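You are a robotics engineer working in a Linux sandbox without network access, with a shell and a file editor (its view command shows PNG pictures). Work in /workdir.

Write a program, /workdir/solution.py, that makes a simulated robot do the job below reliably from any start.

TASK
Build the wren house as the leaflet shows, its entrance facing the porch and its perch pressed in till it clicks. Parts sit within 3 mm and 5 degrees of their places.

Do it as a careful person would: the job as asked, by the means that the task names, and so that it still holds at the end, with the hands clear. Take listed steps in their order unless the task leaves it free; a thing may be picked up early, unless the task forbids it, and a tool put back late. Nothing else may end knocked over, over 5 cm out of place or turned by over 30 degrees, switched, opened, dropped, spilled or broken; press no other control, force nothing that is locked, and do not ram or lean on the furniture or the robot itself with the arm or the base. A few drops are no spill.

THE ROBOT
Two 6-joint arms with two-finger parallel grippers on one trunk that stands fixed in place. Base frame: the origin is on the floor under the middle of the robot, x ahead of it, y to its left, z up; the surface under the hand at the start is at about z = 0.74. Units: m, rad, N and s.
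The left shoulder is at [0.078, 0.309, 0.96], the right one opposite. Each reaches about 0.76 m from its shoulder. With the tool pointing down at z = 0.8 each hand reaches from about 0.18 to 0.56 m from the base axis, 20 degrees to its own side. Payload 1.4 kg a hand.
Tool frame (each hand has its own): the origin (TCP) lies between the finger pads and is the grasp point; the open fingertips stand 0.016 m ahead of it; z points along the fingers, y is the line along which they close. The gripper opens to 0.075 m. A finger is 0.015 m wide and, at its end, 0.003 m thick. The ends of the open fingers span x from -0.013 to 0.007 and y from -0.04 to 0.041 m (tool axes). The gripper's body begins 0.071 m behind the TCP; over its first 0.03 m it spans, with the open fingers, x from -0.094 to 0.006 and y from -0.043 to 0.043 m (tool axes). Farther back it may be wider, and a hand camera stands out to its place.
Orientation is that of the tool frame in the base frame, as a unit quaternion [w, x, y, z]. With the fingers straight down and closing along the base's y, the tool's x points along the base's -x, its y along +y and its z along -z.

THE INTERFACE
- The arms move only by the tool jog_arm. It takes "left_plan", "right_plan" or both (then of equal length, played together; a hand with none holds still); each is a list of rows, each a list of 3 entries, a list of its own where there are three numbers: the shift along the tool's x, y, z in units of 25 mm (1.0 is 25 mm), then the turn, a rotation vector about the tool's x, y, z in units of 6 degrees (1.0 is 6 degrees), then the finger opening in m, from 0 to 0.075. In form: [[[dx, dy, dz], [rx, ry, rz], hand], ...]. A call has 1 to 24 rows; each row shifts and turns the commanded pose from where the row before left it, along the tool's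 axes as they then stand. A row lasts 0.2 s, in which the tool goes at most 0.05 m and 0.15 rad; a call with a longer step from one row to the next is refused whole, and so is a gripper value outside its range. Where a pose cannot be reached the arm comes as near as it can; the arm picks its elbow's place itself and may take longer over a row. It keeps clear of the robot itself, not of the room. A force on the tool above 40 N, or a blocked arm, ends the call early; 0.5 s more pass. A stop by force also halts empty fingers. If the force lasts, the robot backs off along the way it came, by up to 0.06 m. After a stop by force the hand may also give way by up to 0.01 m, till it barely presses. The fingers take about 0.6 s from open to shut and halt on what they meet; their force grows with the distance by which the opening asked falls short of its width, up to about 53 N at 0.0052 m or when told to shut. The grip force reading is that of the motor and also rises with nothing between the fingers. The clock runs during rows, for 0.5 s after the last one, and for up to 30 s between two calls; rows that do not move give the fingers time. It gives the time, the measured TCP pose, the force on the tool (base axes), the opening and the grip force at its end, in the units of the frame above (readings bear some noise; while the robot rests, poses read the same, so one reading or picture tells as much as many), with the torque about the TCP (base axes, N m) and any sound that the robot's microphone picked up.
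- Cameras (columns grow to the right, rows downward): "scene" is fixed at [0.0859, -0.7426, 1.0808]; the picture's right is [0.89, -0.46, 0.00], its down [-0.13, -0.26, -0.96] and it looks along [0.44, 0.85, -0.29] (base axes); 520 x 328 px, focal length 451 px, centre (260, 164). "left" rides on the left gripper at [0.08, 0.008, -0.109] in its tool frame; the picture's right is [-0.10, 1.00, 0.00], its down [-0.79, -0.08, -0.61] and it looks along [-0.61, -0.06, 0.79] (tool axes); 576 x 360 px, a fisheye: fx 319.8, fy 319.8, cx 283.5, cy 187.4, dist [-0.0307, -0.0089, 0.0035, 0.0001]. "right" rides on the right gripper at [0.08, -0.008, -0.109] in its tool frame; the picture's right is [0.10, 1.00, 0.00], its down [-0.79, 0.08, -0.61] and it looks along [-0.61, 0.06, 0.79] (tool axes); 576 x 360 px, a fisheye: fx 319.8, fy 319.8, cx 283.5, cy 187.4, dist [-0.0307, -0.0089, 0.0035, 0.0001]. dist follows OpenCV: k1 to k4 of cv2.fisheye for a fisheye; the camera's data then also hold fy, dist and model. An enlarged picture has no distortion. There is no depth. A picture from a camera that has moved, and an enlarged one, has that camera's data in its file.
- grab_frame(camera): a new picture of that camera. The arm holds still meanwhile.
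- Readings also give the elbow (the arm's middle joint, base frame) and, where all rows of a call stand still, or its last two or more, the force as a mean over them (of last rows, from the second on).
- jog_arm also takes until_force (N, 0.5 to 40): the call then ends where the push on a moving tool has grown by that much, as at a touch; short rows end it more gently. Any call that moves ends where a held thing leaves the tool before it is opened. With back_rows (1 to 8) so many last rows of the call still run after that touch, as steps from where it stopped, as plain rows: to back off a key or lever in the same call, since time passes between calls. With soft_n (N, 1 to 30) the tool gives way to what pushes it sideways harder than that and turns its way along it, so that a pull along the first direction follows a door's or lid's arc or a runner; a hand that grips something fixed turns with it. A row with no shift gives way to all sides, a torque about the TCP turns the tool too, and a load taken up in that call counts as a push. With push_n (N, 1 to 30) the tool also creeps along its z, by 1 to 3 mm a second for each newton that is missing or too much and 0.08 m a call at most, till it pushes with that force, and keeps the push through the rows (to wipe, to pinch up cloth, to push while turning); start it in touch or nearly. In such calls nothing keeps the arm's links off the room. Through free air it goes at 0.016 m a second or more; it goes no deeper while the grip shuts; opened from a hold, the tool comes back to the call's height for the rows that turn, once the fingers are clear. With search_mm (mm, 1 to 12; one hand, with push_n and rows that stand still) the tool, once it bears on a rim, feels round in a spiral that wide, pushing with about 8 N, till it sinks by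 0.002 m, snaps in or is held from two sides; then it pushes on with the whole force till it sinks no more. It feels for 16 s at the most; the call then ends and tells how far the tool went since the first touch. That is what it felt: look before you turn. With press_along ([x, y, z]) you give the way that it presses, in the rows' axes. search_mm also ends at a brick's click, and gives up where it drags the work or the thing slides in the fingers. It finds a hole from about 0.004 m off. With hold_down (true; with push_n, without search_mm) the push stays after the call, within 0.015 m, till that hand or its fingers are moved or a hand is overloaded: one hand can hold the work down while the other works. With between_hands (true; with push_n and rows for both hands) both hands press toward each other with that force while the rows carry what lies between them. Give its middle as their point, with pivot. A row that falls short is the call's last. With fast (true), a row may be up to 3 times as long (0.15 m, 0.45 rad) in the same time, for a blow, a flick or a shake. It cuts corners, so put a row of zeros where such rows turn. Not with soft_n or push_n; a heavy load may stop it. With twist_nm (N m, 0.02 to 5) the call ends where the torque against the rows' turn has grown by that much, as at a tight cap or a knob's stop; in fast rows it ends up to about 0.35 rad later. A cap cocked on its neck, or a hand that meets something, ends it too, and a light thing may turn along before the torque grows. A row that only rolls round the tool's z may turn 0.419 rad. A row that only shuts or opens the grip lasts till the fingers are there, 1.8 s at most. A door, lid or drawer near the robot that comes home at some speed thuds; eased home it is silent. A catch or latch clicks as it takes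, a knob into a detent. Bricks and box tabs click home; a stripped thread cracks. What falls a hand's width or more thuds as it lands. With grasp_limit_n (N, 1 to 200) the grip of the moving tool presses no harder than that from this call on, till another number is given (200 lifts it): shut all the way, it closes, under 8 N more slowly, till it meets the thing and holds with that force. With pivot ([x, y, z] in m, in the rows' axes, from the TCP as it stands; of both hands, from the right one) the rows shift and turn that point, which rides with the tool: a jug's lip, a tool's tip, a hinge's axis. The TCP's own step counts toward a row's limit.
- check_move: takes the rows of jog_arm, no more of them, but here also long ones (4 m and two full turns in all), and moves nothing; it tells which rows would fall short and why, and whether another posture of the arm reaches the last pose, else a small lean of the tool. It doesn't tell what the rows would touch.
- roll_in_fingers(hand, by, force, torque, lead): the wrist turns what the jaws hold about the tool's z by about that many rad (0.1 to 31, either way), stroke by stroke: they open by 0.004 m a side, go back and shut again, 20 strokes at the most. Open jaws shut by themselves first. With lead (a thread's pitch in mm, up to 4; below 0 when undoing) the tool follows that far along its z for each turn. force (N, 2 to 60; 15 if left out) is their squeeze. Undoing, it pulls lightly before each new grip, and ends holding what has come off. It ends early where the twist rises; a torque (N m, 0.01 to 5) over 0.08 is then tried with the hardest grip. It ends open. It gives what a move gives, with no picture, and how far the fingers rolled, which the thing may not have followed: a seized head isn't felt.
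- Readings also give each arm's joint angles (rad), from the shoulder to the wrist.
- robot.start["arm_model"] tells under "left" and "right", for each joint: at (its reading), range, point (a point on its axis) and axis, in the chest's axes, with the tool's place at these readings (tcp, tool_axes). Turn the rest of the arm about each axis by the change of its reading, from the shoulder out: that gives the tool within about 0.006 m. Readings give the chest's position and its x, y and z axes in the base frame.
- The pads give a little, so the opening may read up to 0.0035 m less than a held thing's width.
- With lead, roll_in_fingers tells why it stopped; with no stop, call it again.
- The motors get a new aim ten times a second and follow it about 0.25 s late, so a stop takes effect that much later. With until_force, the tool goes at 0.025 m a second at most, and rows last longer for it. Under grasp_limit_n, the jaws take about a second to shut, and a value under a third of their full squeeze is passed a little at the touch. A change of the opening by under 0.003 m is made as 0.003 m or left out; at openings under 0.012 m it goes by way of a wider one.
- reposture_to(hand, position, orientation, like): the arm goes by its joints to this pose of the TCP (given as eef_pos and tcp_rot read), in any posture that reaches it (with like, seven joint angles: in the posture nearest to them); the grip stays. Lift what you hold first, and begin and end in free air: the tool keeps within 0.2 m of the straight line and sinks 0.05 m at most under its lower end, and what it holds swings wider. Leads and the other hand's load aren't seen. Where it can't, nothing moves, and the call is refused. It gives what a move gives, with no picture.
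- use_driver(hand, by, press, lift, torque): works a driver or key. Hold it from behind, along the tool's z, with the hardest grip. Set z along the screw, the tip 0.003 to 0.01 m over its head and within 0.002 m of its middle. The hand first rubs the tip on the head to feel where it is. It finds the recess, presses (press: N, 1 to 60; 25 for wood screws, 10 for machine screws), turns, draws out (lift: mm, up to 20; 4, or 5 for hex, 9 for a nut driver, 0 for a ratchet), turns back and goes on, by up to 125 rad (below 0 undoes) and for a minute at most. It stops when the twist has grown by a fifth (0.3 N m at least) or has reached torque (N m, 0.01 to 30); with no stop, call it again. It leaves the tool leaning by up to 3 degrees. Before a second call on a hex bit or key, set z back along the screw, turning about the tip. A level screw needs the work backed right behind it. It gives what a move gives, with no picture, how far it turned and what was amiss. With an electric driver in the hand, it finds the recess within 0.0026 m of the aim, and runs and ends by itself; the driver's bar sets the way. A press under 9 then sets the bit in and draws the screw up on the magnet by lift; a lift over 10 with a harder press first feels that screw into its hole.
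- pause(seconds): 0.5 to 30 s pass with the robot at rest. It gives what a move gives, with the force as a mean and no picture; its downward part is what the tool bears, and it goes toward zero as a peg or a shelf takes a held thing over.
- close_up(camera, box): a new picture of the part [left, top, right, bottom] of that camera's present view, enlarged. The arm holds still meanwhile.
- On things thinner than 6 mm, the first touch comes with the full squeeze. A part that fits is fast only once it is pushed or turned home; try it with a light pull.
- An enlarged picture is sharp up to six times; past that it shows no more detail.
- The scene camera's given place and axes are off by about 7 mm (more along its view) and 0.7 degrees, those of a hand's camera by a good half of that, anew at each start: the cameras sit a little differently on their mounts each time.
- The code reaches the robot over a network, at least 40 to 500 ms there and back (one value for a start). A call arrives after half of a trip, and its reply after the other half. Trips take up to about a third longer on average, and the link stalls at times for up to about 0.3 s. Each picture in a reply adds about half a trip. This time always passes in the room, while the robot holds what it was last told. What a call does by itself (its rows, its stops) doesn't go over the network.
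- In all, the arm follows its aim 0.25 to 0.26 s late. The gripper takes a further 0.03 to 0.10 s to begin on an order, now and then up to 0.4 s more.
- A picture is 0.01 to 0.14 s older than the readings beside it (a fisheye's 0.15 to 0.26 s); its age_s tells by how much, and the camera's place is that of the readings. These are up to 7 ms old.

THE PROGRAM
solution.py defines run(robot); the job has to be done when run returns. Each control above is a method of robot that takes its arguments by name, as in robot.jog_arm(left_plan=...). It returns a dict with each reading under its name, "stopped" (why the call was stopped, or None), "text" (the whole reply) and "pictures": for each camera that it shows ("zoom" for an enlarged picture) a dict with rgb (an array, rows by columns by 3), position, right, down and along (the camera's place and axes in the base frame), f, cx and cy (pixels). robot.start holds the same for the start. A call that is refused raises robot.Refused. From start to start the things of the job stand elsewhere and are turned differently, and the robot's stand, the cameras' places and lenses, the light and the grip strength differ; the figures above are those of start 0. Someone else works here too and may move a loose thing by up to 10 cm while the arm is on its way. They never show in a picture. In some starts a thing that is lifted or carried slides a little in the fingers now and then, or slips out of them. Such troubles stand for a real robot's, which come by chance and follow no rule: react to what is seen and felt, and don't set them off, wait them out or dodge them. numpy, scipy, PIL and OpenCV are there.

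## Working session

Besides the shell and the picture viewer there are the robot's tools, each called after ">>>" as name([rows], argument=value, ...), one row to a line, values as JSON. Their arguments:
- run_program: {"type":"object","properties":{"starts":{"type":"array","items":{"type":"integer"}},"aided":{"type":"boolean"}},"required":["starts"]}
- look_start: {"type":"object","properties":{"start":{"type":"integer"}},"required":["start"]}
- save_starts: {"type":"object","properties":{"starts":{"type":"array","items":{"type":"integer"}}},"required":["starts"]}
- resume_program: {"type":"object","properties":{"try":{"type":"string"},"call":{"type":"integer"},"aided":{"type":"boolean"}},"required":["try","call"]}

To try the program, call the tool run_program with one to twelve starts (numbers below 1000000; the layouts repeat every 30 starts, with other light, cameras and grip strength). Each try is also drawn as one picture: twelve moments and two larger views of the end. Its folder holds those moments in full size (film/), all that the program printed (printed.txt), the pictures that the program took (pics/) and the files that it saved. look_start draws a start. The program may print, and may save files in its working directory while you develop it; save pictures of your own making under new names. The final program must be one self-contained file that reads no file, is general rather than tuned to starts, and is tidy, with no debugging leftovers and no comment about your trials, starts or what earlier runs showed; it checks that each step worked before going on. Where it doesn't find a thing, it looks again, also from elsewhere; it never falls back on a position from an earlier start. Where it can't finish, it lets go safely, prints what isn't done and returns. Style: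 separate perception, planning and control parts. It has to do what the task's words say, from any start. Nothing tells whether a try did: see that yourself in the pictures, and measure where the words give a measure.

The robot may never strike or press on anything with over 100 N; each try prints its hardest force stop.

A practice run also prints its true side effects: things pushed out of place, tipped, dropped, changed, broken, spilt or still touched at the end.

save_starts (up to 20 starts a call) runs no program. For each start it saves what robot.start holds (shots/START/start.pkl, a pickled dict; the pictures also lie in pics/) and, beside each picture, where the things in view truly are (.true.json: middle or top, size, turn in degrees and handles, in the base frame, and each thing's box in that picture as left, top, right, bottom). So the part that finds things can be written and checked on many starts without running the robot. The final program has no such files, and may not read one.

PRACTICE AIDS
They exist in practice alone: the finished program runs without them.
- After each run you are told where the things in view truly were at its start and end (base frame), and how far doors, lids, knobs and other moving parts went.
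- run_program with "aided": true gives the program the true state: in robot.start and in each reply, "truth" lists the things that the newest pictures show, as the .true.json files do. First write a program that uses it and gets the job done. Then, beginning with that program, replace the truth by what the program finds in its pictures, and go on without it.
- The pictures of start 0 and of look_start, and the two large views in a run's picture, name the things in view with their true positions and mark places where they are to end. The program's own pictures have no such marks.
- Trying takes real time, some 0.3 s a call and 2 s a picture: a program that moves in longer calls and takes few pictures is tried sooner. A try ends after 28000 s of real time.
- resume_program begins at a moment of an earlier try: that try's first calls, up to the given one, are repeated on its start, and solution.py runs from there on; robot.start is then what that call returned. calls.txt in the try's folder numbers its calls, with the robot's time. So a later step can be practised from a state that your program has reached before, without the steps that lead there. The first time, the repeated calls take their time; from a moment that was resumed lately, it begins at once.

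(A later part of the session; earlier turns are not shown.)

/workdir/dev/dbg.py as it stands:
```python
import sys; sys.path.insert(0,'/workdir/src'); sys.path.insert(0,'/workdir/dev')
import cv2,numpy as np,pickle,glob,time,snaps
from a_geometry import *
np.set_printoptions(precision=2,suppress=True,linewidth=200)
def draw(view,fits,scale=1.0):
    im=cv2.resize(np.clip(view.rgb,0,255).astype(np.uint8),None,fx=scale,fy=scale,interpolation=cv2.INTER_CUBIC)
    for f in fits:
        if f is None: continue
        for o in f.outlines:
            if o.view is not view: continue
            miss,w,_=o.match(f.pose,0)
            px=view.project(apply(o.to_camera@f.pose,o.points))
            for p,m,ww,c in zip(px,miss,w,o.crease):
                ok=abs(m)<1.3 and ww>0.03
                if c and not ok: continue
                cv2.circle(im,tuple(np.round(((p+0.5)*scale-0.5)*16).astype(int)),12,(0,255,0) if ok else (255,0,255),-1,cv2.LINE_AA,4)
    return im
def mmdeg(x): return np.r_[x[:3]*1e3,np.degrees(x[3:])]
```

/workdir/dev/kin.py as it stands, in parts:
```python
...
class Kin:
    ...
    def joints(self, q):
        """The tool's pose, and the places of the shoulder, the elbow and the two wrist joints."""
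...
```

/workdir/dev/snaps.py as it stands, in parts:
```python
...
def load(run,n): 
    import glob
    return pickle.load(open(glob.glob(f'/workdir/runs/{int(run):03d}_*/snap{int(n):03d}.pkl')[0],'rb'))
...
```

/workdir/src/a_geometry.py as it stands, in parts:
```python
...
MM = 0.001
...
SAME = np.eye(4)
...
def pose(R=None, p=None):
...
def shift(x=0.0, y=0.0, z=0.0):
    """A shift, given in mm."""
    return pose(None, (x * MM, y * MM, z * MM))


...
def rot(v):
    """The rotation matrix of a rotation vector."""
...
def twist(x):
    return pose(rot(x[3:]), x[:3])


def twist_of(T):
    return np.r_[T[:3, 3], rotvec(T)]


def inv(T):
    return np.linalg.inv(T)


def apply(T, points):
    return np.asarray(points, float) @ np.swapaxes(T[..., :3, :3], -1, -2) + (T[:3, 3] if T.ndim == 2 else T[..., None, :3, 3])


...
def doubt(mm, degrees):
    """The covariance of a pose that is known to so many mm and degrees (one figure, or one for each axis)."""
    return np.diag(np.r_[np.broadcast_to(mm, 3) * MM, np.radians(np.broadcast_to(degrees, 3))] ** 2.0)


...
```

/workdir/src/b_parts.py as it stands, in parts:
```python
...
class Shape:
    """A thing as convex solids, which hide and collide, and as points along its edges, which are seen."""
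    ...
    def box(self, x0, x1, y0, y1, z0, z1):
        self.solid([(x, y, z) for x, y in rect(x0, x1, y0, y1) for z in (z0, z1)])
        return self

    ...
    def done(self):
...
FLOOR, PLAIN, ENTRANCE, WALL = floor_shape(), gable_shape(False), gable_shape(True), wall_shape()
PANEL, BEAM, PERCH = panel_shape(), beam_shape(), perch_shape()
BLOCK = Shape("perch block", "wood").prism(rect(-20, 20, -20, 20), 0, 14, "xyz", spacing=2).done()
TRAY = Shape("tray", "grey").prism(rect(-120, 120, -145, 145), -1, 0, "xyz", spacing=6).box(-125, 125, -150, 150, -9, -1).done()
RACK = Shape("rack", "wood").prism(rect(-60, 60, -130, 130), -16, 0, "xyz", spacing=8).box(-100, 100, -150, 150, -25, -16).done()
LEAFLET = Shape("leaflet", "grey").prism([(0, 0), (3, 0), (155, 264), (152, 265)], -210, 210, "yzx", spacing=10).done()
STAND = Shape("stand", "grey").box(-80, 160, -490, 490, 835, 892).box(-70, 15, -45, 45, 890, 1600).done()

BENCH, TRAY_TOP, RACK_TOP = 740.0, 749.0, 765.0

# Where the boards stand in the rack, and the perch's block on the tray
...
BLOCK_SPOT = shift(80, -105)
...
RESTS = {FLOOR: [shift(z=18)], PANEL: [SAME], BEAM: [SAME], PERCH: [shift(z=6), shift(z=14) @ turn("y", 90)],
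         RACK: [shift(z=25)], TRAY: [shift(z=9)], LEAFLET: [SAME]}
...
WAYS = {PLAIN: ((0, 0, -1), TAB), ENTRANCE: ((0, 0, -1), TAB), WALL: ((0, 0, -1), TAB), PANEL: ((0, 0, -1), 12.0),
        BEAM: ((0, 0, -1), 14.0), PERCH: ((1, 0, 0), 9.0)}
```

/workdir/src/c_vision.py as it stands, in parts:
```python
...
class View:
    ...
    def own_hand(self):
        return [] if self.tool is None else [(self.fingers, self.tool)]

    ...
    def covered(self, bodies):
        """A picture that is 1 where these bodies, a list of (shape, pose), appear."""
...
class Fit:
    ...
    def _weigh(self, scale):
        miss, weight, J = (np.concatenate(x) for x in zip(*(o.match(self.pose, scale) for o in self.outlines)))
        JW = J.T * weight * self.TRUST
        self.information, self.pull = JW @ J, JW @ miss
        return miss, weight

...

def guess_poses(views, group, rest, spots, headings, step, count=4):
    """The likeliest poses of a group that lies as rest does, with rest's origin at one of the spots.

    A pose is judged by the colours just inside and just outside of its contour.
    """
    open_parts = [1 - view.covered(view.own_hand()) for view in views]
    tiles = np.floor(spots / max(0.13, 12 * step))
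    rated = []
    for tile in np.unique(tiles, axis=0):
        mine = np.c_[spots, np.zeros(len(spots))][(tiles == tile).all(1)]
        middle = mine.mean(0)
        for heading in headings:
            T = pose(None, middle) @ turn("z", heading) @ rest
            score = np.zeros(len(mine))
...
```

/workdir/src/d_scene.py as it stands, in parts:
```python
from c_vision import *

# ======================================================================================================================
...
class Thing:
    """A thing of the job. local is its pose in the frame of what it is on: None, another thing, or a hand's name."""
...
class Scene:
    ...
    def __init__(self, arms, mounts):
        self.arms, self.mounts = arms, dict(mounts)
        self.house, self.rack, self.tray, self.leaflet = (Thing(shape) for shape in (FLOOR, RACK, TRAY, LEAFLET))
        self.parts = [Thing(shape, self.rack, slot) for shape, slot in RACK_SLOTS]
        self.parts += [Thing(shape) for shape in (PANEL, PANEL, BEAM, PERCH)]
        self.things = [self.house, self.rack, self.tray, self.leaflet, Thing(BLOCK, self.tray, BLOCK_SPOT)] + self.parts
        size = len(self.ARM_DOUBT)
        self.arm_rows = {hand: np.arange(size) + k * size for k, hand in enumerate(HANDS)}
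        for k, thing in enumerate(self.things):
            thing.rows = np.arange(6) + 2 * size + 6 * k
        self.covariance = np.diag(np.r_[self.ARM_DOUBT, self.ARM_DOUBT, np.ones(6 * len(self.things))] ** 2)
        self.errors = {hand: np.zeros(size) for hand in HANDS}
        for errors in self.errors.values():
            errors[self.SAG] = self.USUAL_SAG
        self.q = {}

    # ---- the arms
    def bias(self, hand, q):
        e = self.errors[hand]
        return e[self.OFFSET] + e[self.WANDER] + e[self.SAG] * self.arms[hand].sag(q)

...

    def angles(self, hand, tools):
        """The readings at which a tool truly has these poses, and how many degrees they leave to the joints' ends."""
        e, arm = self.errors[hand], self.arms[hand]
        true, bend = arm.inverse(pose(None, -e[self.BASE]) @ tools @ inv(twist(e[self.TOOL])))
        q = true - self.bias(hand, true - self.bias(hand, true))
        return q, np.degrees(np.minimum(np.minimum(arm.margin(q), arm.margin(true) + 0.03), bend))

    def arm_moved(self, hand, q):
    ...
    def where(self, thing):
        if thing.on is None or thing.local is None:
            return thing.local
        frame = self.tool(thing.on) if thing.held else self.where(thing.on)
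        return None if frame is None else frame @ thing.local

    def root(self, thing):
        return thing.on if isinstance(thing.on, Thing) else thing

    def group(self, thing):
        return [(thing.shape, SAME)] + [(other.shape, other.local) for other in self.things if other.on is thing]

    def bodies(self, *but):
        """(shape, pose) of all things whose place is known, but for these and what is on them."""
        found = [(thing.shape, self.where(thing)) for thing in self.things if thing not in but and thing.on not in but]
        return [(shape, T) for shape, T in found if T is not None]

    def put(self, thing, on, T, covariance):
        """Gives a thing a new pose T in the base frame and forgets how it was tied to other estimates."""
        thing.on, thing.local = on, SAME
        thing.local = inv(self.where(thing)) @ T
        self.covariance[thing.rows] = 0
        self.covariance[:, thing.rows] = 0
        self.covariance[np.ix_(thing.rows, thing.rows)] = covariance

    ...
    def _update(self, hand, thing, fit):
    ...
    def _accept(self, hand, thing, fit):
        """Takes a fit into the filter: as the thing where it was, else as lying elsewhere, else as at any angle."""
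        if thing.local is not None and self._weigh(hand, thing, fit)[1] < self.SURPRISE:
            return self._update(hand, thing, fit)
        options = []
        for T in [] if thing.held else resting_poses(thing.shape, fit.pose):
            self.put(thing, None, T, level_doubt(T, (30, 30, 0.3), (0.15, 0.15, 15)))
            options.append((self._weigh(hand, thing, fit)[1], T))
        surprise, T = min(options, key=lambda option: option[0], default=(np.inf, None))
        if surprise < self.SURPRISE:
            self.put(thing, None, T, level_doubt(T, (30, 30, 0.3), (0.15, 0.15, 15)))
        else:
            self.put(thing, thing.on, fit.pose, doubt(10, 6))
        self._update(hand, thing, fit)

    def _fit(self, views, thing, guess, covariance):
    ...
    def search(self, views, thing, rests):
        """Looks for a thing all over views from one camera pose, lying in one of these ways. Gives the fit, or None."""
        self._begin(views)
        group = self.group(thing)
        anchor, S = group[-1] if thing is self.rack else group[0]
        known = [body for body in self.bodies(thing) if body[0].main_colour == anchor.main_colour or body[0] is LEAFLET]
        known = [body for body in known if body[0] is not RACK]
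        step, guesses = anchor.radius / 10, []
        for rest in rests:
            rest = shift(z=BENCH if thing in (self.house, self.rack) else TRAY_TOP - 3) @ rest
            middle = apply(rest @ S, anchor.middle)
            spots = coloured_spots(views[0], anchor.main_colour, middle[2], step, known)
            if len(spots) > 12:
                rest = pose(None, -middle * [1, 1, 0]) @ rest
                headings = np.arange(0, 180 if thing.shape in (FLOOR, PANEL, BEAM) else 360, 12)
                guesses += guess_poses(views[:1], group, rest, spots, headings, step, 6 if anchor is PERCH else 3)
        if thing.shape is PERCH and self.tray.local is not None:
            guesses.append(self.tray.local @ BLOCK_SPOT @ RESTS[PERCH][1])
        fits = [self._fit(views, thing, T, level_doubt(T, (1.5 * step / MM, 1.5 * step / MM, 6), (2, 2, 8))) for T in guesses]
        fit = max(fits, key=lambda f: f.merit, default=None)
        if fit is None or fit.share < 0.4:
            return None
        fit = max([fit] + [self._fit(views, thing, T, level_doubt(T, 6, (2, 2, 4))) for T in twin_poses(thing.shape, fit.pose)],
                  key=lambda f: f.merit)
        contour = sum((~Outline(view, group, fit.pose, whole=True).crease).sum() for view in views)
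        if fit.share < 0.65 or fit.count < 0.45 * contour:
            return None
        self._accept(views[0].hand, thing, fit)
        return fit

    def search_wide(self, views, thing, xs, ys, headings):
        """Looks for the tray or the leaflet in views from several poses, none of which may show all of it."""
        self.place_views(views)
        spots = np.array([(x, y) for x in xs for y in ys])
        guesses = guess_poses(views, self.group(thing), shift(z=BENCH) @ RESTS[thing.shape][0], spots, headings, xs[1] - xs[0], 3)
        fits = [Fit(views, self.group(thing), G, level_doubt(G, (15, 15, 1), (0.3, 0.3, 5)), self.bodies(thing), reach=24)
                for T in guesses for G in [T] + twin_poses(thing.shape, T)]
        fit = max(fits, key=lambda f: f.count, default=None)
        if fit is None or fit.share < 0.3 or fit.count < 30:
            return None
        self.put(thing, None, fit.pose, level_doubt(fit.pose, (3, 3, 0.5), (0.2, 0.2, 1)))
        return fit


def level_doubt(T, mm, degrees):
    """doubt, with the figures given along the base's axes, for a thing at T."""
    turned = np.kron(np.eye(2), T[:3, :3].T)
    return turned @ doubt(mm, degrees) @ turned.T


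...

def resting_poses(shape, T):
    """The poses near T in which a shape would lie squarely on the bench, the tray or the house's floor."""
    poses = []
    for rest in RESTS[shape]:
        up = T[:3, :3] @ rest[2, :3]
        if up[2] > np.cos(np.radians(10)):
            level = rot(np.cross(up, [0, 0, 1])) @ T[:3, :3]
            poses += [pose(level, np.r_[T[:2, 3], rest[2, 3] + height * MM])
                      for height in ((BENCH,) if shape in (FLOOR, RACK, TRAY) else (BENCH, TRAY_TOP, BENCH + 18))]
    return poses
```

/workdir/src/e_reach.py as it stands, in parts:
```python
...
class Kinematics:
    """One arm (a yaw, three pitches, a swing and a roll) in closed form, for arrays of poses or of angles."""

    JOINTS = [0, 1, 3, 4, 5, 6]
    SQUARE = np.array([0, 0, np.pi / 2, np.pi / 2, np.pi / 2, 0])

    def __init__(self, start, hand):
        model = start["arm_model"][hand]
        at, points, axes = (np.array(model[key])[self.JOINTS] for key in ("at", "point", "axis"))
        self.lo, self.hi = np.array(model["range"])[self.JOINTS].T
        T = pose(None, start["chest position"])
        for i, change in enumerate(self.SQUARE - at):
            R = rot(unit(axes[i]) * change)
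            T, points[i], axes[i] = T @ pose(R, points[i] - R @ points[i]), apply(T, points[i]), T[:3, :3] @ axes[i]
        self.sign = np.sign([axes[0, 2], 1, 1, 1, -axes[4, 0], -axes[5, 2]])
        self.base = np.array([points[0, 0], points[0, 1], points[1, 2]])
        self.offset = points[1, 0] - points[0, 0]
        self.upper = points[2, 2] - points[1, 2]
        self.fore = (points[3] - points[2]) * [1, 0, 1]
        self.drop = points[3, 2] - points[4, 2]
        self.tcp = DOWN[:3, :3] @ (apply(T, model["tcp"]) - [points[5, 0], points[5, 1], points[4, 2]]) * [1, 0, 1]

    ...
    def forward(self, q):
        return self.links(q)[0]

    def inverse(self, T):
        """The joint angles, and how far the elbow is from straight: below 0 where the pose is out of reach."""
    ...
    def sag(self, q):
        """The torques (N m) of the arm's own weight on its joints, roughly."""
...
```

```bash
cd /workdir/dev; cat > t_lag.py <<'E'
from dbg import *
from e_reach import *
for s in (60,61,62):
    log,st=pickle.load(open(f'/workdir/runs/013_start{s}/log.pkl','rb')); K=Kinematics(st,'right')
    qc=np.array([K.inverse(l['C'])[0] for l in log]); qm=np.array([K.inverse(l['M'])[0] for l in log]); qr=np.array([l['q'] for l in log])[:,K.JOINTS]
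    print(s,'ik-vs-read',np.degrees((qm-qr).mean(0)),np.degrees((qm-qr).std(0)),[l['stopped'] for l in log if l['stopped']])
    if s==60:
        print(log[0]['text'])
        for i in range(48): print(i,np.degrees(qc[i]-qc[0]),np.degrees(qm[i]-qc[i]),(log[i]['M'][:3,3]-log[0]['M'][:3,3])*1e3,log[i]['F'])
E
python t_lag.py
```

```text
60 ik-vs-read [-0.   -0.02  0.04 -0.01  0.01 -0.01] [0.04 0.06 0.1  0.08 0.05 0.06] []
time: 2.0
left_eef_pos: [0.3109, 0.1223, 0.9891]
left_tcp_rot: [0.001, 0.003, 1.0, -0.004]
left_force: [0.5, -1.6, 1.2]
left_torque: [-0.02, 0.01, -0.07]
left_finger_gap: 0.0749
left_gripper_force: 0.0
left_joint angles: [0.539, 0.272, 0.0, 1.478, 1.386, 1.564, 0.534]
left_elbow: [0.138, 0.253, 1.214]
right_eef_pos: [0.3284, -0.2307, 0.9312]
right_tcp_rot: [-0.002, -0.002, 1.0, 0.001]
right_force: [-1.9, -1.0, -1.0]
right_torque: [-0.01, 0.03, 0.01]
right_finger_gap: 0.0749
right_gripper_force: 0.1
right_joint angles: [0.218, 0.201, 0.0, 1.798, 1.145, 1.569, 0.215]
right_elbow: [0.131, -0.2841, 1.219]
right joints allow a turn about the tool's z of: [1.92, -2.443]
chest position: [0.0, -0.0, 0.96]
chest axes: [[1.0, 0.0, 0.0], [0.0, 1.0, 0.0], [0.0, 0.0, 1.0]]
0 [0. 0. 0. 0. 0. 0.] [-0.11 -0.22  0.03  0.39 -0.16 -0.34] [0. 0. 0.] [-1.9, -1.0, -1.0]
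1 [0. 0. 0. 0. 0. 0.] [-0.08 -0.22  0.    0.41 -0.16 -0.31] [0.  0.2 0.1] [-1.7, -0.2, -0.1]
2 [-0.06  0.31 -0.38  0.07  0.   -0.06] [-0.06 -0.22  0.1   0.32 -0.16 -0.29] [ 1.4  0.3 -0.3] [-1.1, -0.2, -0.4]
3 [-0.12  0.62 -0.76  0.14  0.   -0.12] [-0.07 -0.08  0.11  0.16 -0.16 -0.19] [ 3.4  0.4 -1.1] [-2.1, -0.3, -0.9]
4 [-0.17  0.94 -1.15  0.21  0.   -0.17] [ 0.02 -0.13  0.11  0.22 -0.16 -0.09] [ 4.6  0.9 -0.8] [-2.1, -0.6, -0.3]
5 [-0.23  1.25 -1.54  0.29  0.   -0.23] [ 0.09 -0.17  0.12  0.03 -0.11 -0.02] [ 6.8  1.3 -0.8] [-1.6, -0.6, 0.0]
6 [-0.28  1.56 -1.92  0.36  0.   -0.28] [ 0.08 -0.13  0.23 -0.01 -0.14 -0.04] [ 7.9  1.2 -1.4] [-2.1, -0.3, -1.1]
7 [-0.23  1.25 -1.54  0.29  0.   -0.23] [ 0.06  0.16 -0.16  0.08 -0.14 -0.06] [ 7.8  1.4 -1.3] [-0.6, 0.3, -0.4]
8 [-0.17  0.94 -1.15  0.21  0.   -0.17] [ 0.06  0.23 -0.1   0.07 -0.16 -0.06] [ 6.   1.4 -1.8] [2.4, 1.5, 0.8]
9 [-0.12  0.62 -0.76  0.14  0.   -0.12] [-0.01  0.27 -0.06  0.13 -0.07 -0.12] [ 4.2  0.7 -2.1] [1.7, 0.1, -0.3]
10 [-0.06  0.31 -0.38  0.07  0.   -0.06] [ 0.09  0.2  -0.02  0.16 -0.07 -0.14] [ 2.3  1.1 -1.9] [1.3, -0.1, 0.1]
11 [0. 0. 0. 0. 0. 0.] [ 0.13  0.14  0.    0.08 -0.05 -0.1 ] [ 1.   1.3 -1.8] [2.2, 0.2, -0.2]
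12 [ 0.06 -0.31  0.38 -0.07  0.    0.06] [-0.01  0.15  0.02  0.05 -0.05 -0.13] [-0.3  0.6 -1.9] [0.9, -0.3, 0.9]
13 [ 0.12 -0.62  0.76 -0.13  0.    0.12] [-0.01  0.28 -0.1   0.26 -0.1  -0.12] [-2.2  0.7 -1.9] [2.0, 0.6, -0.1]
14 [ 0.38 -0.55  0.67 -0.12  0.    0.38] [-0.06  0.15 -0.    0.3  -0.1  -0.29] [-2.7  1.7 -1.6] [0.4, 0.7, 0.6]
15 [ 0.64 -0.48  0.58 -0.1   0.    0.64] [-0.06  0.1  -0.1   0.2  -0.16 -0.28] [-1.8  3.6 -1.1] [-0.3, -0.4, -0.7]
16 [ 0.9  -0.41  0.49 -0.09  0.    0.9 ] [-0.03  0.   -0.12  0.2  -0.14 -0.26] [-1.7  5.2 -0.6] [-1.1, -0.2, -0.9]
17 [ 1.16 -0.33  0.4  -0.07  0.    1.16] [ 0.01  0.01 -0.03  0.11 -0.14 -0.22] [-1.8  6.9 -1. ] [-0.5, -0.8, 0.1]
18 [ 1.43 -0.25  0.31 -0.06  0.    1.43] [-0.14 -0.1  -0.02  0.09 -0.11 -0.37] [-1.5  7.5 -0.6] [-1.4, -1.1, -0.6]
19 [ 1.16 -0.33  0.4  -0.07  0.    1.16] [ 0.04  0.03 -0.15  0.09 -0.11 -0.08] [-1.2  7.2 -0.7] [-0.7, -0.4, 0.9]
20 [ 0.9  -0.41  0.49 -0.09  0.    0.9 ] [ 0.09  0.06 -0.19  0.1  -0.11  0.2 ] [-1.1  6.2 -0.7] [-0.2, -0.2, -0.1]
21 [ 0.64 -0.48  0.58 -0.1   0.    0.64] [ 0.02  0.07 -0.15  0.17 -0.14  0.25] [-1.5  4.4 -0.8] [1.4, -0.2, 0.1]
22 [ 0.38 -0.55  0.67 -0.12  0.    0.38] [ 0.15  0.19 -0.19  0.22 -0.05  0.38] [-1.7  3.3 -1.2] [1.9, 0.9, 0.7]
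23 [ 0.12 -0.62  0.76 -0.13  0.    0.12] [ 0.06  0.19 -0.15  0.18 -0.05  0.28] [-1.6  1.3 -1.4] [0.8, 1.0, 0.9]
24 [-0.15 -0.69  0.84 -0.15  0.   -0.15] [ 0.16  0.17 -0.01  0.17 -0.08  0.39] [-2.4  0.3 -1.8] [1.7, 0.4, -0.3]
25 [-0.41 -0.76  0.92 -0.16  0.   -0.41] [ 0.13  0.32 -0.14  0.27 -0.1   0.47] [-2.2 -1.2 -1.9] [0.3, 0.7, 0.3]
26 [-0.41 -0.82  0.65  0.17  0.   -0.41] [ 0.1   0.25  0.06  0.02 -0.07  0.44] [-2.1 -1.4 -1. ] [0.1, 0.4, -0.9]
27 [-0.41 -0.88  0.38  0.51  0.   -0.41] [ 0.05  0.26  0.01 -0.16 -0.02  0.28] [-1.  -1.7  0.5] [0.2, -0.4, -0.3]
28 [-0.41 -0.94  0.1   0.84  0.   -0.41] [ 0.05  0.26 -0.1  -0.18 -0.11  0.28] [-0.4 -1.3  2.4] [-1.8, -0.1, -0.4]
29 [-0.41 -1.   -0.18  1.18  0.   -0.41] [ 0.    0.23  0.08 -0.32 -0.11  0.23] [-0.6 -1.6  3.3] [0.6, -0.1, -0.7]
30 [-0.41 -1.05 -0.46  1.51  0.   -0.41] [ 0.06  0.3  -0.04 -0.15 -0.02  0.29] [-0.8 -1.6  5. ] [-0.3, 1.2, -1.1]
31 [-0.41 -1.   -0.18  1.18  0.   -0.41] [ 0.06  0.26 -0.25  0.1  -0.02  0.29] [-0.8 -1.6  4.6] [1.5, 0.3, 1.2]
32 [-0.41 -0.94  0.1   0.84  0.   -0.41] [ 0.01  0.14 -0.18  0.26 -0.05  0.24] [-1.7 -2.   3.5] [1.0, 0.1, 0.0]
33 [-0.41 -0.88  0.38  0.51  0.   -0.41] [ 0.09  0.07 -0.12  0.27 -0.05  0.32] [-2.1 -1.6  2.1] [1.5, -0.4, 1.0]
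34 [-0.41 -0.82  0.65  0.17  0.   -0.41] [-0.04  0.    0.01  0.21 -0.05  0.19] [-2.3 -2.4  0.4] [0.6, -0.3, 0.2]
35 [-0.41 -0.76  0.92 -0.16  0.   -0.41] [ 0.1   0.13 -0.25  0.35 -0.05  0.33] [-1.8 -1.5 -0.6] [0.2, -0.5, 0.3]
36 [-0.41 -0.7   1.19 -0.5   0.   -0.41] [-0.05  0.03 -0.22  0.42 -0.05  0.18] [-2.  -2.4 -1.7] [1.2, 0.3, 1.4]
37 [-0.41 -0.63  1.46 -0.83  0.   -0.41] [ 0.06  0.04 -0.35  0.42 -0.02  0.18] [-1.5 -1.8 -2.8] [-0.2, 0.6, 0.7]
38 [ 1.2  -5.66  4.39 -1.34 -0.17  0.42] [-0.29  0.16 -0.19  0.23 -0.09 -0.3 ] [-13.2   2.6   6.9] [1.8, 0.3, 0.3]
39 [ 0.02 -2.75  1.9   0.61  3.23  0.15] [-0.08 -0.03 -0.   -0.22 -0.19 -0.11] [ -6.  -10.3   4.3] [-3.0, 0.5, -0.8]
40 [-2.64 -5.48  2.76 -0.03 -0.15 -0.77] [ 0.09  0.26 -0.08  0.03  0.3   0.28] [ -6.5 -14.1  12. ] [1.2, -0.1, -0.1]
41 [ 1.39  2.98 -0.43 -4.87  2.91  0.45] [-0.13 -0.01  0.16  0.03 -0.05  0.08] [ 21.2   3.7 -17.7] [-1.6, -0.7, -0.6]
42 [ 2.39  0.51  2.46 -1.76  0.54  2.69] [-0.2   0.19  0.01 -0.4   0.15 -0.49] [ -4.8   9.7 -14.8] [1.5, 0.2, 0.5]
43 [ 0.95  2.28 -2.24  0.92  1.04  3.5 ] [-0.07 -0.13  0.28 -0.48 -0.02 -0.43] [ 7.9  5.9 -3.9] [0.7, -0.8, -0.2]
44 [-1.91 -3.51  3.42 -0.58  3.81  0.75] [ 0.04 -0.12  0.34 -0.08 -0.3  -0.01] [ -8.4 -20.3   0.5] [0.7, 1.1, -0.1]
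45 [-0.3  -0.04  2.35 -3.31  1.72  3.04] [-0.06 -0.13  0.3   0.1   0.11 -0.31] [  3.2  -4.1 -12.5] [-2.4, -0.6, -0.3]
46 [ 2.63  0.57 -2.02  4.25  4.1   1.08] [-0.04 -0.12  0.22 -0.23 -0.18  0.34] [-6.7  0.8  6.1] [-1.1, -0.1, -0.5]
47 [-4.84  2.6  -3.18  0.81 -7.69 -2.74] [-0.02 -0.08  0.16  0.15  0.31  0.49] [13.3 -1.7  1.1] [-1.6, 0.5, -0.9]
61 ik-vs-read [-0.02  0.02 -0.05  0.04  0.02 -0.01] [0.04 0.08 0.14 0.1  0.05 0.06] []
62 ik-vs-read [-0.02  0.05 -0.05  0.01  0.01 -0.02] [0.04 0.07 0.11 0.08 0.06 0.06] []
```

```bash
cd /workdir/dev; cat > t_lag.py <<'E'
from dbg import *
from e_reach import *
for s in (60,61,62):
    log,st=pickle.load(open(f'/workdir/runs/013_start{s}/log.pkl','rb')); K=Kinematics(st,'right')
    qc=np.array([K.inverse(l['C'])[0] for l in log]); qm=np.array([K.inverse(l['M'])[0] for l in log]); qr=np.array([l['q'] for l in log])[:,K.JOINTS]
    d=np.array([mmdeg(twist_of(inv(l['M'])@K.forward(q))) for l,q in zip(log,qr)]); print('fk(read)-pose',d.mean(0),d.std(0))
    if s==61:
        for i in range(48,96): print(i,np.degrees(qc[i]-qc[i-1]),np.degrees(qr[i]-qc[i]),(log[i]['M'][:3,3]-log[i]['C'][:3,3])*1e3,d[i,:3])
    # hysteresis model
    for j in range(6):
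        best=[]
        for b in np.arange(0,0.8,0.02):
            x=qc[0,j]; xs=[]
            for c in qc[:,j]:
                x=np.clip(x,c-np.radians(b),c+np.radians(b)); xs.append(x)
            r=np.degrees(qr[:,j]-xs)[2:]; A=np.c_[np.ones(len(r)),K.sag(qc)[2:,j]]; k=np.linalg.lstsq(A,r,rcond=None)[0]
            best.append(((r-A@k).std(),b,*k))
        print(' joint',j,np.array(min(best)),'none',best[0][0].round(2))
E
python t_lag.py
```

```text
fk(read)-pose [-0.08  0.04  0.03 -0.01 -0.    0.  ] [0.23 0.26 0.27 0.05 0.06 0.07]
 joint 0 [ 4.9   0.78 -3.37  0.  ] none 4.93
 joint 1 [ 3.28  0.24  8.73 -1.38] none 3.3
 joint 2 [ 3.12  0.78 40.9  -8.67] none 3.18
 joint 3 [ 5.35  0.24 -6.69 28.9 ] none 5.36
 joint 4 [ 0.85  0.   -1.   27.31] none 0.85
 joint 5 [ 24.21   0.78 -17.38   0.  ] none 24.42
fk(read)-pose [ 0.09  0.21  0.09 -0.02 -0.01 -0.01] [0.24 0.26 0.25 0.06 0.06 0.07]
48 [ 19.58  24.71 -43.84   1.62  -9.43 -39.6 ] [-0.11 -0.24  0.92 -0.59  0.22  0.1 ] [ 0.1 -1.5 -1.9] [0.46 0.   0.43]
49 [-0.  0.  0.  0. -0. -0.] [-0.11 -0.24  0.92 -0.59  0.11  0.1 ] [-0.1 -1.6 -2.2] [0.03 0.18 0.25]
50 [-0.1   0.38 -0.63  0.26 -0.03 -0.1 ] [-0.01 -0.39  1.15 -0.85  0.14  0.2 ] [ 0.1 -1.3 -1.6] [-0.04  0.79  0.66]
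51 [-0.1   0.39 -0.64  0.26 -0.03 -0.1 ] [-0.02 -0.32  0.58 -0.66  0.17  0.18] [ 1.  -0.3 -0.2] [-0.06  0.24 -0.17]
52 [-0.1   0.39 -0.64  0.27 -0.03 -0.1 ] [ 0.08 -0.48  0.94 -0.93  0.2   0.28] [ 0.2 -0.4 -0.1] [-0.53  0.4   0.47]
53 [-0.1   0.4  -0.65  0.27 -0.03 -0.1 ] [-0.06 -0.48  0.96 -0.85  0.23  0.2 ] [ 0.5 -0.8  0. ] [ 0.2  -0.04  0.52]
54 [-0.1   0.4  -0.67  0.28 -0.03 -0.09] [-0.01 -0.42  0.83 -0.73  0.26  0.18] [ 1.  -1.1 -0.3] [-0.08  0.74  0.11]
55 [ 0.1  -0.4   0.67 -0.28  0.03  0.09] [-0.11 -0.08  0.56 -0.57  0.23  0.09] [ 1.1 -1.3 -1.7] [-0.07  0.1   0.2 ]
56 [ 0.1  -0.4   0.65 -0.27  0.03  0.1 ] [-0.15  0.2   0.02 -0.29  0.2  -0.01] [ 1.5 -1.  -1.6] [-0.28 -0.39  0.05]
57 [ 0.1  -0.39  0.64 -0.27  0.03  0.1 ] [-0.14  0.48 -0.51 -0.03  0.17 -0.11] [ 2.8 -0.4 -0.8] [0.21 0.17 0.37]
58 [ 0.1  -0.39  0.64 -0.26  0.03  0.1 ] [-0.12  0.41 -0.34  0.24  0.14 -0.2 ] [ 1.2 -1.4 -1.5] [-0.12  0.22  0.21]
59 [ 0.1  -0.38  0.63 -0.26  0.03  0.1 ] [-0.11  0.28  0.01  0.09  0.11 -0.3 ] [ 0.8 -2.1 -1.8] [-0.31  0.65  0.61]
60 [ 0.1  -0.38  0.62 -0.25  0.03  0.1 ] [-0.15  0.26 -0.09  0.23  0.08 -0.28] [ 0.5 -1.6 -1.6] [0.11 0.02 0.04]
61 [ 0.1  -0.38  0.61 -0.25  0.03  0.1 ] [-0.14  0.35 -0.42  0.48  0.16 -0.26] [ 0.3 -1.7 -0.6] [-0.06 -0.29  0.35]
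62 [ 0.16  0.22 -0.35  0.11  0.05  0.16] [-0.07  0.13  0.17  0.2   0.11 -0.36] [-0.4 -1.8 -1.8] [0.01 0.15 0.16]
63 [ 0.16  0.22 -0.36  0.11  0.05  0.16] [-0.06 -0.04 -0.22  0.09  0.06 -0.29] [ 0.9 -0.9  1.2] [-0.42  0.19  0.01]
64 [ 0.16  0.23 -0.36  0.11  0.05  0.16] [-0.11 -0.27  0.15 -0.02  0.01 -0.39] [ 0.7 -1.4  1. ] [-0.17  0.38 -0.3 ]
65 [ 0.16  0.23 -0.37  0.12  0.05  0.16] [-0.1  -0.26  0.23 -0.14 -0.04 -0.32] [ 0.4 -1.1  0.5] [-0.37  0.15 -0.39]
66 [ 0.16  0.23 -0.37  0.12  0.05  0.15] [-0.03 -0.21  0.03 -0.2  -0.09 -0.3 ] [1.  0.1 1.4] [-0.14  0.25 -0.18]
67 [-0.16 -0.23  0.37 -0.12 -0.05 -0.15] [ 0.01  0.02 -0.06 -0.08 -0.04 -0.14] [0.7 0.2 0.5] [0.03 0.34 0.33]
68 [-0.16 -0.23  0.37 -0.12 -0.05 -0.16] [ 0.06  0.08  0.26 -0.02  0.01  0.01] [-0.8 -0.3 -2. ] [-0.12  0.28 -0.06]
69 [-0.16 -0.23  0.36 -0.11 -0.05 -0.16] [0.11 0.08 0.3  0.09 0.06 0.17] [-1.5 -0.3 -1.6] [0.18 0.29 0.5 ]
70 [-0.16 -0.22  0.36 -0.11 -0.05 -0.16] [ 0.1   0.18 -0.06  0.2   0.11  0.27] [-0.5  0.2 -1.3] [ 0.22  0.38 -0.13]
71 [-0.16 -0.22  0.35 -0.11 -0.05 -0.16] [-0.03  0.12  0.21  0.08  0.05  0.08] [-0.6 -0.8 -1.7] [0.27 0.18 0.26]
72 [-0.16 -0.22  0.35 -0.11 -0.05 -0.16] [0.02 0.05 0.15 0.07 0.1  0.18] [-0.9 -0.8 -1.1] [-0.29  0.09  0.21]
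73 [-0.16 -0.22  0.35 -0.1  -0.05 -0.16] [ 0.02 -0.13  0.72 -0.17  0.15  0.22] [-1.5 -1.2 -2.5] [ 0.11  0.17 -0.04]
74 [ 0.    0.05 -0.42  0.37  0.    0.  ] [ 0.02 -0.06  0.62 -0.48  0.15  0.22] [ 0.2 -0.3 -1.6] [0.48 0.37 0.61]
75 [ 0.    0.05 -0.42  0.37  0.    0.  ] [ 0.02 -0.11  0.36 -0.57  0.15  0.22] [ 0.7  0.2 -0.6] [-0.28 -0.1   0.07]
76 [-0.    0.05 -0.43  0.38  0.   -0.  ] [ 0.07 -0.17  0.44 -0.54  0.15  0.22] [ 0.6  0.  -0.5] [-0.3   0.52  0.21]
77 [ 0.    0.06 -0.43  0.38  0.    0.  ] [ 0.07 -0.22  0.41 -0.52  0.15  0.22] [0.8 0.2 0.4] [0.09 0.6  0.45]
78 [-0.    0.06 -0.44  0.38  0.   -0.  ] [ 0.07 -0.28  0.51 -0.56  0.15  0.11] [0.4 0.  0.3] [-0.14  0.36  0.43]
79 [-0.   -0.06  0.44 -0.38  0.   -0.  ] [ 0.02 -0.22  0.07 -0.18  0.15  0.11] [ 0.8 -0.4  1.7] [-0.11  0.5   0.31]
80 [-0.   -0.06  0.43 -0.38  0.   -0.  ] [ 0.07 -0.17 -0.13  0.2   0.15  0.11] [-0.2 -0.4  2. ] [-0.11  0.43  0.26]
81 [ 0.   -0.05  0.43 -0.38  0.    0.  ] [ 0.02  0.06 -0.45  0.35  0.15  0.11] [ 0.4 -0.4  1.5] [-0.18  0.28  0.01]
82 [ 0.   -0.05  0.42 -0.37  0.    0.  ] [ 0.07 -0.01 -0.41  0.32  0.15  0.11] [-0.3 -0.1  1.2] [-0.67 -0.07 -0.49]
83 [-0.   -0.05  0.42 -0.37  0.   -0.  ] [ 0.02  0.15 -0.48  0.52  0.15  0.11] [ 0.2 -0.4  1.5] [0.41 0.37 0.49]
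84 [-0.   -0.04  0.41 -0.37 -0.   -0.  ] [ 0.02  0.08 -0.09  0.37  0.15  0.11] [-0.4 -1.3 -0.5] [-0.14  0.7  -0.04]
85 [-0.   -0.04  0.41 -0.37  0.   -0.  ] [ 0.02  0.12 -0.04  0.34  0.15  0.11] [-0.6 -1.5 -0.8] [-0.27  0.66  0.26]
86 [-1.08  2.39 -9.62  6.84 -2.71  0.26] [-0.05 -0.26  0.41 -0.49  0.28 -0.04] [ 0.9  -0.54  0.3 ] [ 0.01 -0.37  0.06]
87 [-0.44  0.31  0.16  0.28  5.37  0.5 ] [-0.01  0.12 -0.27  0.03 -0.11 -0.14] [1.14 0.72 0.18] [ 0.32  0.3  -0.34]
88 [ 0.63  1.01  2.41 -0.18 -3.7  -0.36] [-0.24  0.14 -0.15 -0.02  0.21 -0.01] [ 1.85 -1.42  0.09] [ 0.47 -0.27  0.31]
89 [  2.01 -11.85  22.29 -20.08   4.19  -1.9 ] [-0.25  0.3  -0.15  0.18 -0.48 -0.  ] [ 0.22 -0.74 -1.66] [-0.11  0.15  0.05]
90 [ -0.06  12.36 -21.63  17.24  -1.47  -0.71] [-0.07  0.32 -0.75  0.37  0.31  0.02] [ 1.95 -0.77  1.38] [0.09 0.24 0.39]
91 [-1.58  5.64 -9.56  5.39  1.16  1.15] [ 0.02  0.07 -0.24 -0.15 -0.28 -0.33] [1.07 1.46 0.64] [ 0.01  0.12 -0.06]
92 [ 1.43 -5.76  5.51 -2.79 -2.57  2.76] [ 0.19  1.07 -1.45  0.92  0.29 -0.17] [ 0.75  0.83 -1.85] [-0.28  0.23  0.1 ]
93 [-4.37 -3.13  7.66 -3.42 -3.93 -4.98] [ 0.27  0.76 -0.86  0.55  0.43  0.51] [-0.03  1.11 -1.81] [-0.15  0.14  0.25]
94 [ 3.89  4.85 -7.83  0.84  2.37  6.21] [ 0.04  0.04 -0.31 -0.01 -0.16 -0.32] [0.81 0.83 0.89] [-0.3   0.3  -0.25]
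95 [ 3.35  2.41 -4.58  4.28  4.4   0.61] [ 0.01 -0.08 -0.02 -0.45 -0.26 -0.25] [1.69 1.51 1.08] [0.04 0.52 0.1 ]
 joint 0 [ 1.98  0.78 -1.34  0.  ] none 2.05
 joint 1 [ 3.37  0.24  8.56 -1.34] none 3.38
 joint 2 [  4.42   0.78  52.26 -11.09] none 4.51
 joint 3 [ 4.99  0.24 -5.19 22.16] none 5.02
 joint 4 [  0.58   0.78   0.5  -19.02] none 0.69
 joint 5 [ 14.49   0.78 -10.53   0.  ] none 14.72
fk(read)-pose [ 0.12  0.17 -0.14 -0.01 -0.01 -0.  ] [0.28 0.25 0.27 0.06 0.07 0.07]
 joint 0 [ 5.33  0.78 -3.73  0.  ] none 5.41
 joint 1 [ 5.41  0.24 14.58 -2.32] none 5.42
 joint 2 [  5.54   0.78  82.61 -17.45] none 5.62
 joint 3 [ 6.6   0.24 -7.91 32.68] none 6.62
 joint 4 [ 1.42  0.   -2.16 51.22] none 1.42
 joint 5 [ 25.62   0.78 -18.35   0.  ] none 25.81
```

```bash
cd /workdir/dev; cat > t_lag.py <<'E'
from dbg import *
from e_reach import *
for s in (60,61,62):
    log,st=pickle.load(open(f'/workdir/runs/013_start{s}/log.pkl','rb')); K=Kinematics(st,'right')
    qc=np.array([K.inverse(l['C'])[0] for l in log]); qm=np.array([K.inverse(l['M'])[0] for l in log]); qr=np.array([l['q'] for l in log])[:,K.JOINTS]
    if s==61:
        print(np.degrees(K.lo),np.degrees(K.hi))
        for i in range(95,100): print(i,np.degrees(qc[i]),np.degrees(qr[i]-qc[i]),(log[i]['M'][:3,3]-log[i]['C'][:3,3])*1e3)
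        print(log[96]['text'])
    n=96
    for j in range(6):
        best=[]
        for b in np.arange(0,0.8,0.02):
            x=qc[0,j]; xs=[]
            for c in qc[:n,j]:
                x=np.clip(x,c-np.radians(b),c+np.radians(b)); xs.append(x)
            r=np.degrees(qr[:n,j]-xs)[2:]; A=np.c_[np.ones(len(r)),K.sag(qc)[2:n,j]]; k=np.linalg.lstsq(A,r,rcond=None)[0]
            best.append(((r-A@k).std(),b,*k))
        print(' joint',j,np.array(min(best)),'none',best[0][0].round(2))
E
python t_lag.py
```

```text
 joint 0 [ 0.08  0.06 -0.01  0.  ] none 0.09
 joint 1 [ 0.14  0.22 -0.27  0.05] none 0.21
 joint 2 [ 0.21  0.08  3.82 -0.86] none 0.22
 joint 3 [0.18 0.24 0.02 0.45] none 0.27
 joint 4 [ 0.1   0.18 -0.09  4.57] none 0.14
 joint 5 [ 0.15  0.32 -0.01  0.  ] none 0.27
[-148.  -88.    2.  -88.    2. -118.] [173. 118. 175.  88. 178. 118.]
95 [ 35.39  43.28  48.32  72.06  83.74 -23.36] [ 0.01 -0.08 -0.02 -0.45 -0.26 -0.25] [1.69 1.51 1.08]
96 [ 49.89  51.84  44.22 101.42  99.88  61.41] [ -3.88  -5.03   3.51 -13.64   0.9  -30.7 ] [54.3 -9.  11.8]
97 [ 49.89  51.84  44.22 101.42  99.88  61.41] [ -3.88  -5.03   3.39 -13.64   0.9  -30.82] [54.4 -8.9 12. ]
98 [ 49.75  52.24  43.48 101.73  99.92  61.28] [ -3.74  -5.31   4.02 -13.96   0.86 -30.56] [53.  -8.2 11.3]
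99 [ 49.61  52.65  42.72 102.06  99.97  61.14] [ -3.71  -5.33   4.21 -13.94   0.82 -30.54] [52.8 -7.9 11.6]
time: 82.4
left_eef_pos: [0.2932, 0.4089, 0.9592]
left_tcp_rot: [-0.003, -0.002, 1.0, 0.004]
left_force: [-1.1, -0.4, -0.7]
left_torque: [-0.02, -0.03, 0.02]
left_finger_gap: 0.0751
left_gripper_force: 0.1
left_joint angles: [-0.37, 0.103, 0.0, 1.801, 1.239, 1.58, -0.367]
left_elbow: [0.1039, 0.3172, 1.2231]
right_eef_pos: [0.3543, -0.009, 0.9418]
right_tcp_rot: [0.043, -0.134, 0.986, -0.086]
right_force: [-2.7, -3.1, -1.4]
right_torque: [0.0, 0.01, 0.06]
right_finger_gap: 0.0751
right_gripper_force: 0.0
right_joint angles: [0.803, 0.817, 0.0, 0.833, 1.532, 1.759, 0.536]
right_elbow: [0.2081, -0.147, 1.141]
right hand out of reach, approached as far as the arm can: row 8 (row 8: joint 4 at its end (1 is at the shoulder); short by 0.013 m and 0.122 rad)
right joints allow a turn about the tool's z of: [1.396, -0.175]
chest position: [-0.0001, 0.0001, 0.9599]
chest axes: [[1.0, 0.0, 0.0], [0.0, 1.0, 0.0], [0.0, 0.0, 1.0]]
 joint 0 [ 0.11  0.04 -0.    0.  ] none 0.12
 joint 1 [ 0.19  0.16  0.12 -0.01] none 0.24
 joint 2 [ 0.35  0.18 -1.1   0.25] none 0.39
 joint 3 [ 0.22  0.34  0.07 -0.49] none 0.33
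 joint 4 [ 0.09  0.22 -0.08  2.15] none 0.13
 joint 5 [ 0.13  0.22 -0.04  0.  ] none 0.22
 joint 0 [ 0.07  0.04 -0.02  0.  ] none 0.08
 joint 1 [ 0.12  0.16 -0.29  0.02] none 0.19
 joint 2 [0.16 0.14 0.06 0.01] none 0.21
 joint 3 [ 0.16  0.2  -0.08 -0.15] none 0.23
 joint 4 [ 0.06  0.28  0.02 -2.62] none 0.15
 joint 5 [ 0.13  0.32 -0.    0.  ] none 0.27
```

```bash
cd /workdir
cd src; python - <<'E'
s=open('b_parts.py').read()
s=s.replace('''RACK = Shape("rack"''','''BORDER = Shape("tray's border", "wood").box(-127, 127, 143, 152, -9, 0).box(-127, 127, -152, -143, -9, 0)
BORDER.box(118, 127, -152, 152, -9, 0).box(-127, -118, -152, 152, -9, 0).done()
RACK = Shape("rack"''')
s=s.replace('''BENCH, TRAY_TOP, RACK_TOP = 740.0, 749.0, 765.0
''','''BENCH, TRAY_TOP = 740.0, 749.0
FURNITURE = [(STAND, SAME), (Shape("bench", "grey").box(100, 1200, -1000, 1000, 600, BENCH).done(), SAME)]
''')
s=s.replace('''PERCH: ((1, 0, 0), 9.0)}''','''PERCH: ((1, 0, 0), 9.0)}''')
s+='''
# Boards that go in close beside others come down this much nearer to the porch
ASIDE = {WALL: shift(y=-9), ENTRANCE: shift(y=-9)}


def drawn_out(shape, mm):
    """The pose of a part that is drawn so many mm out of its place, in the frame of that place."""
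    return shift(*-mm * np.array(WAYS[shape][0]))
'''
open('b_parts.py','w').write(s)

s=open('c_vision.py').read()
s=s.replace('''def guess_poses(views, group, rest, spots, headings, step, count=4):''','''def guess_poses(views, group, rest, spots, headings, step, count, known):''')
s=s.replace('''    A pose is judged by the colours just inside and just outside of its contour.
    """
    open_parts = [1 - view.covered(view.own_hand()) for view in views]''','''    A pose is judged by the colours just inside and just outside of its contour, but where the known bodies are.
    """
    open_parts = [1 - view.covered(known + view.own_hand()) for view in views]''')
open('c_vision.py','w').write(s)

s=open('d_scene.py').read()
s=s.replace('''        self.things = [self.house, self.rack, self.tray, self.leaflet, Thing(BLOCK, self.tray, BLOCK_SPOT)] + self.parts
''','''        self.things = [self.house, self.rack, self.tray, self.leaflet] + self.parts
        self.things += [Thing(BLOCK, self.tray, BLOCK_SPOT), Thing(BORDER, self.tray, SAME)]
''')
s=s.replace('''        self.q = {}
''','''        self.q, self.gap = {}, {}
''')
s=s.replace('''    def angles(self, hand, tools):
        """The readings at which a tool truly has these poses, and how many degrees they leave to the joints' ends."""
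        e, arm = self.errors[hand], self.arms[hand]
        true, bend = arm.inverse(pose(None, -e[self.BASE]) @ tools @ inv(twist(e[self.TOOL])))
        q = true - self.bias(hand, true - self.bias(hand, true))
        return q, np.degrees(np.minimum(np.minimum(arm.margin(q), arm.margin(true) + 0.03), bend))
''','''    def posture(self, hand, tools):
        e = self.errors[hand]
        return self.arms[hand].inverse(pose(None, -e[self.BASE]) @ tools @ inv(twist(e[self.TOOL])))

    def angles(self, hand, tools):
        """The readings at which a tool truly has these poses."""
        true = self.posture(hand, tools)[0]
        return true - self.bias(hand, true - self.bias(hand, true))

    def margin(self, hand, tools):
        """About how many degrees these poses of a tool leave to the ends of its arm's joints."""
        arm, (true, bend) = self.arms[hand], self.posture(hand, tools)
        read = true - self.bias(hand, Kinematics.WORKING)
        straight = np.abs(read[..., 2] - arm.straight)
        return np.degrees(np.where(bend > 0, np.min([arm.margin(read), arm.margin(true) + 0.03, bend, straight], 0), -1))
''')
s=s.replace('''    def root(self, thing):''','''    def load(self, hand):
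        return next((thing for thing in self.things if thing.on == hand), None)

    def root(self, thing):''')
s=s.replace('''        options = []
        for T in [] if thing.held else resting_poses(thing.shape, fit.pose):
            self.put(thing, None, T, level_doubt(T, (30, 30, 0.3), (0.15, 0.15, 15)))
            options.append((self._weigh(hand, thing, fit)[1], T))
        surprise, T = min(options, key=lambda option: option[0], default=(np.inf, None))
        if surprise < self.SURPRISE:
            self.put(thing, None, T, level_doubt(T, (30, 30, 0.3), (0.15, 0.15, 15)))
        else:
            self.put(thing, thing.on, fit.pose, doubt(10, 6))
        self._update(hand, thing, fit)
''','''        T = None if thing.held else self.resting_pose(thing, fit.pose)
        if T is not None:
            self.put(thing, None, T, level_doubt(T, (30, 30, 0.3), (0.15, 0.15, 15)))
        if T is None or self._weigh(hand, thing, fit)[1] > self.SURPRISE:
            self.put(thing, thing.on, fit.pose, doubt(10, 6))
        self._update(hand, thing, fit)

    def support(self, point):
        """The height in mm of what lies under a point: the house's floor, the tray or the bench."""
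        for thing in (self.house, self.tray):
            if thing.local is not None and not thing.held:
                local = apply(inv(thing.local), point)
                if ((local > thing.shape.lo) & (local < thing.shape.hi))[:2].all():
                    return BENCH + RESTS[thing.shape][0][2, 3] / MM
        return BENCH

    def resting_pose(self, thing, T):
        """The pose near T in which a thing would lie squarely on what is under it, if there is one."""
        for rest in RESTS[thing.shape]:
            up = T[:3, :3] @ rest[2, :3]
            if up[2] > np.cos(np.radians(10)):
                height = self.support(apply(T, thing.shape.middle)) if thing in self.parts else BENCH
                return pose(rot(np.cross(up, [0, 0, 1])) @ T[:3, :3], np.r_[T[:2, 3], rest[2, 3] + height * MM])
        return None
''')
a=s.index("def resting_poses"); s=s[:a].rstrip()+"\n"
s=s.replace('''        known = [body for body in self.bodies(thing) if body[0].main_colour == anchor.main_colour or body[0] is LEAFLET]
        known = [body for body in known if body[0] is not RACK]
''','''        alike = (anchor.main_colour, "orange") if anchor is PERCH else (anchor.main_colour,)
        known = [(shape, T) for shape, T in self.bodies(thing) if shape.main_colour in alike or shape is LEAFLET]
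''')
s=s.replace("6 if anchor is PERCH else 3)","6 if anchor is PERCH else 3, known)")
s=s.replace('''        guesses = guess_poses(views, self.group(thing), shift(z=BENCH) @ RESTS[thing.shape][0], spots, headings, xs[1] - xs[0], 3)
''','''        guesses = guess_poses(views, [(thing.shape, SAME)], shift(z=BENCH) @ RESTS[thing.shape][0], spots, headings,
                              xs[1] - xs[0], 3, self.bodies(thing))
''')
s=s.replace("from c_vision import *","from c_vision import *\nfrom e_reach import *")
open('d_scene.py','w').write(s)

s=open('e_reach.py').read()
s=s.replace('''    SQUARE = np.array([0, 0, np.pi / 2, np.pi / 2, np.pi / 2, 0])
''','''    SQUARE = np.array([0, 0, np.pi / 2, np.pi / 2, np.pi / 2, 0])
    WORKING = np.array([0, 0.7, 1.3, 1.0, np.pi / 2, 0])
''')
s=s.replace('''        self.drop = points[3, 2] - points[4, 2]
''','''        self.straight = np.pi / 2 - np.arctan2(self.fore[0], self.fore[2])
        self.drop = points[3, 2] - points[4, 2]
''')
open('e_reach.py','w').write(s)
E
cd ../dev; python - <<'E'
from dbg import *
from e_reach import *
st=pickle.load(open('/workdir/shots/0/start.pkl','rb')); K=Kinematics(st,'right'); print(K.fore,K.upper,K.drop,K.tcp,np.degrees(K.straight),K.sign,K.base,K.offset)
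E
```

```text
[0.24 0.   0.06] 0.2639662408837984 0.07405229755836995 [ 0.04 -0.    0.17] 13.779856551555227 [1. 1. 1. 1. 1. 1.] [ 0.06 -0.3   0.96] 0.019996371260484494
```

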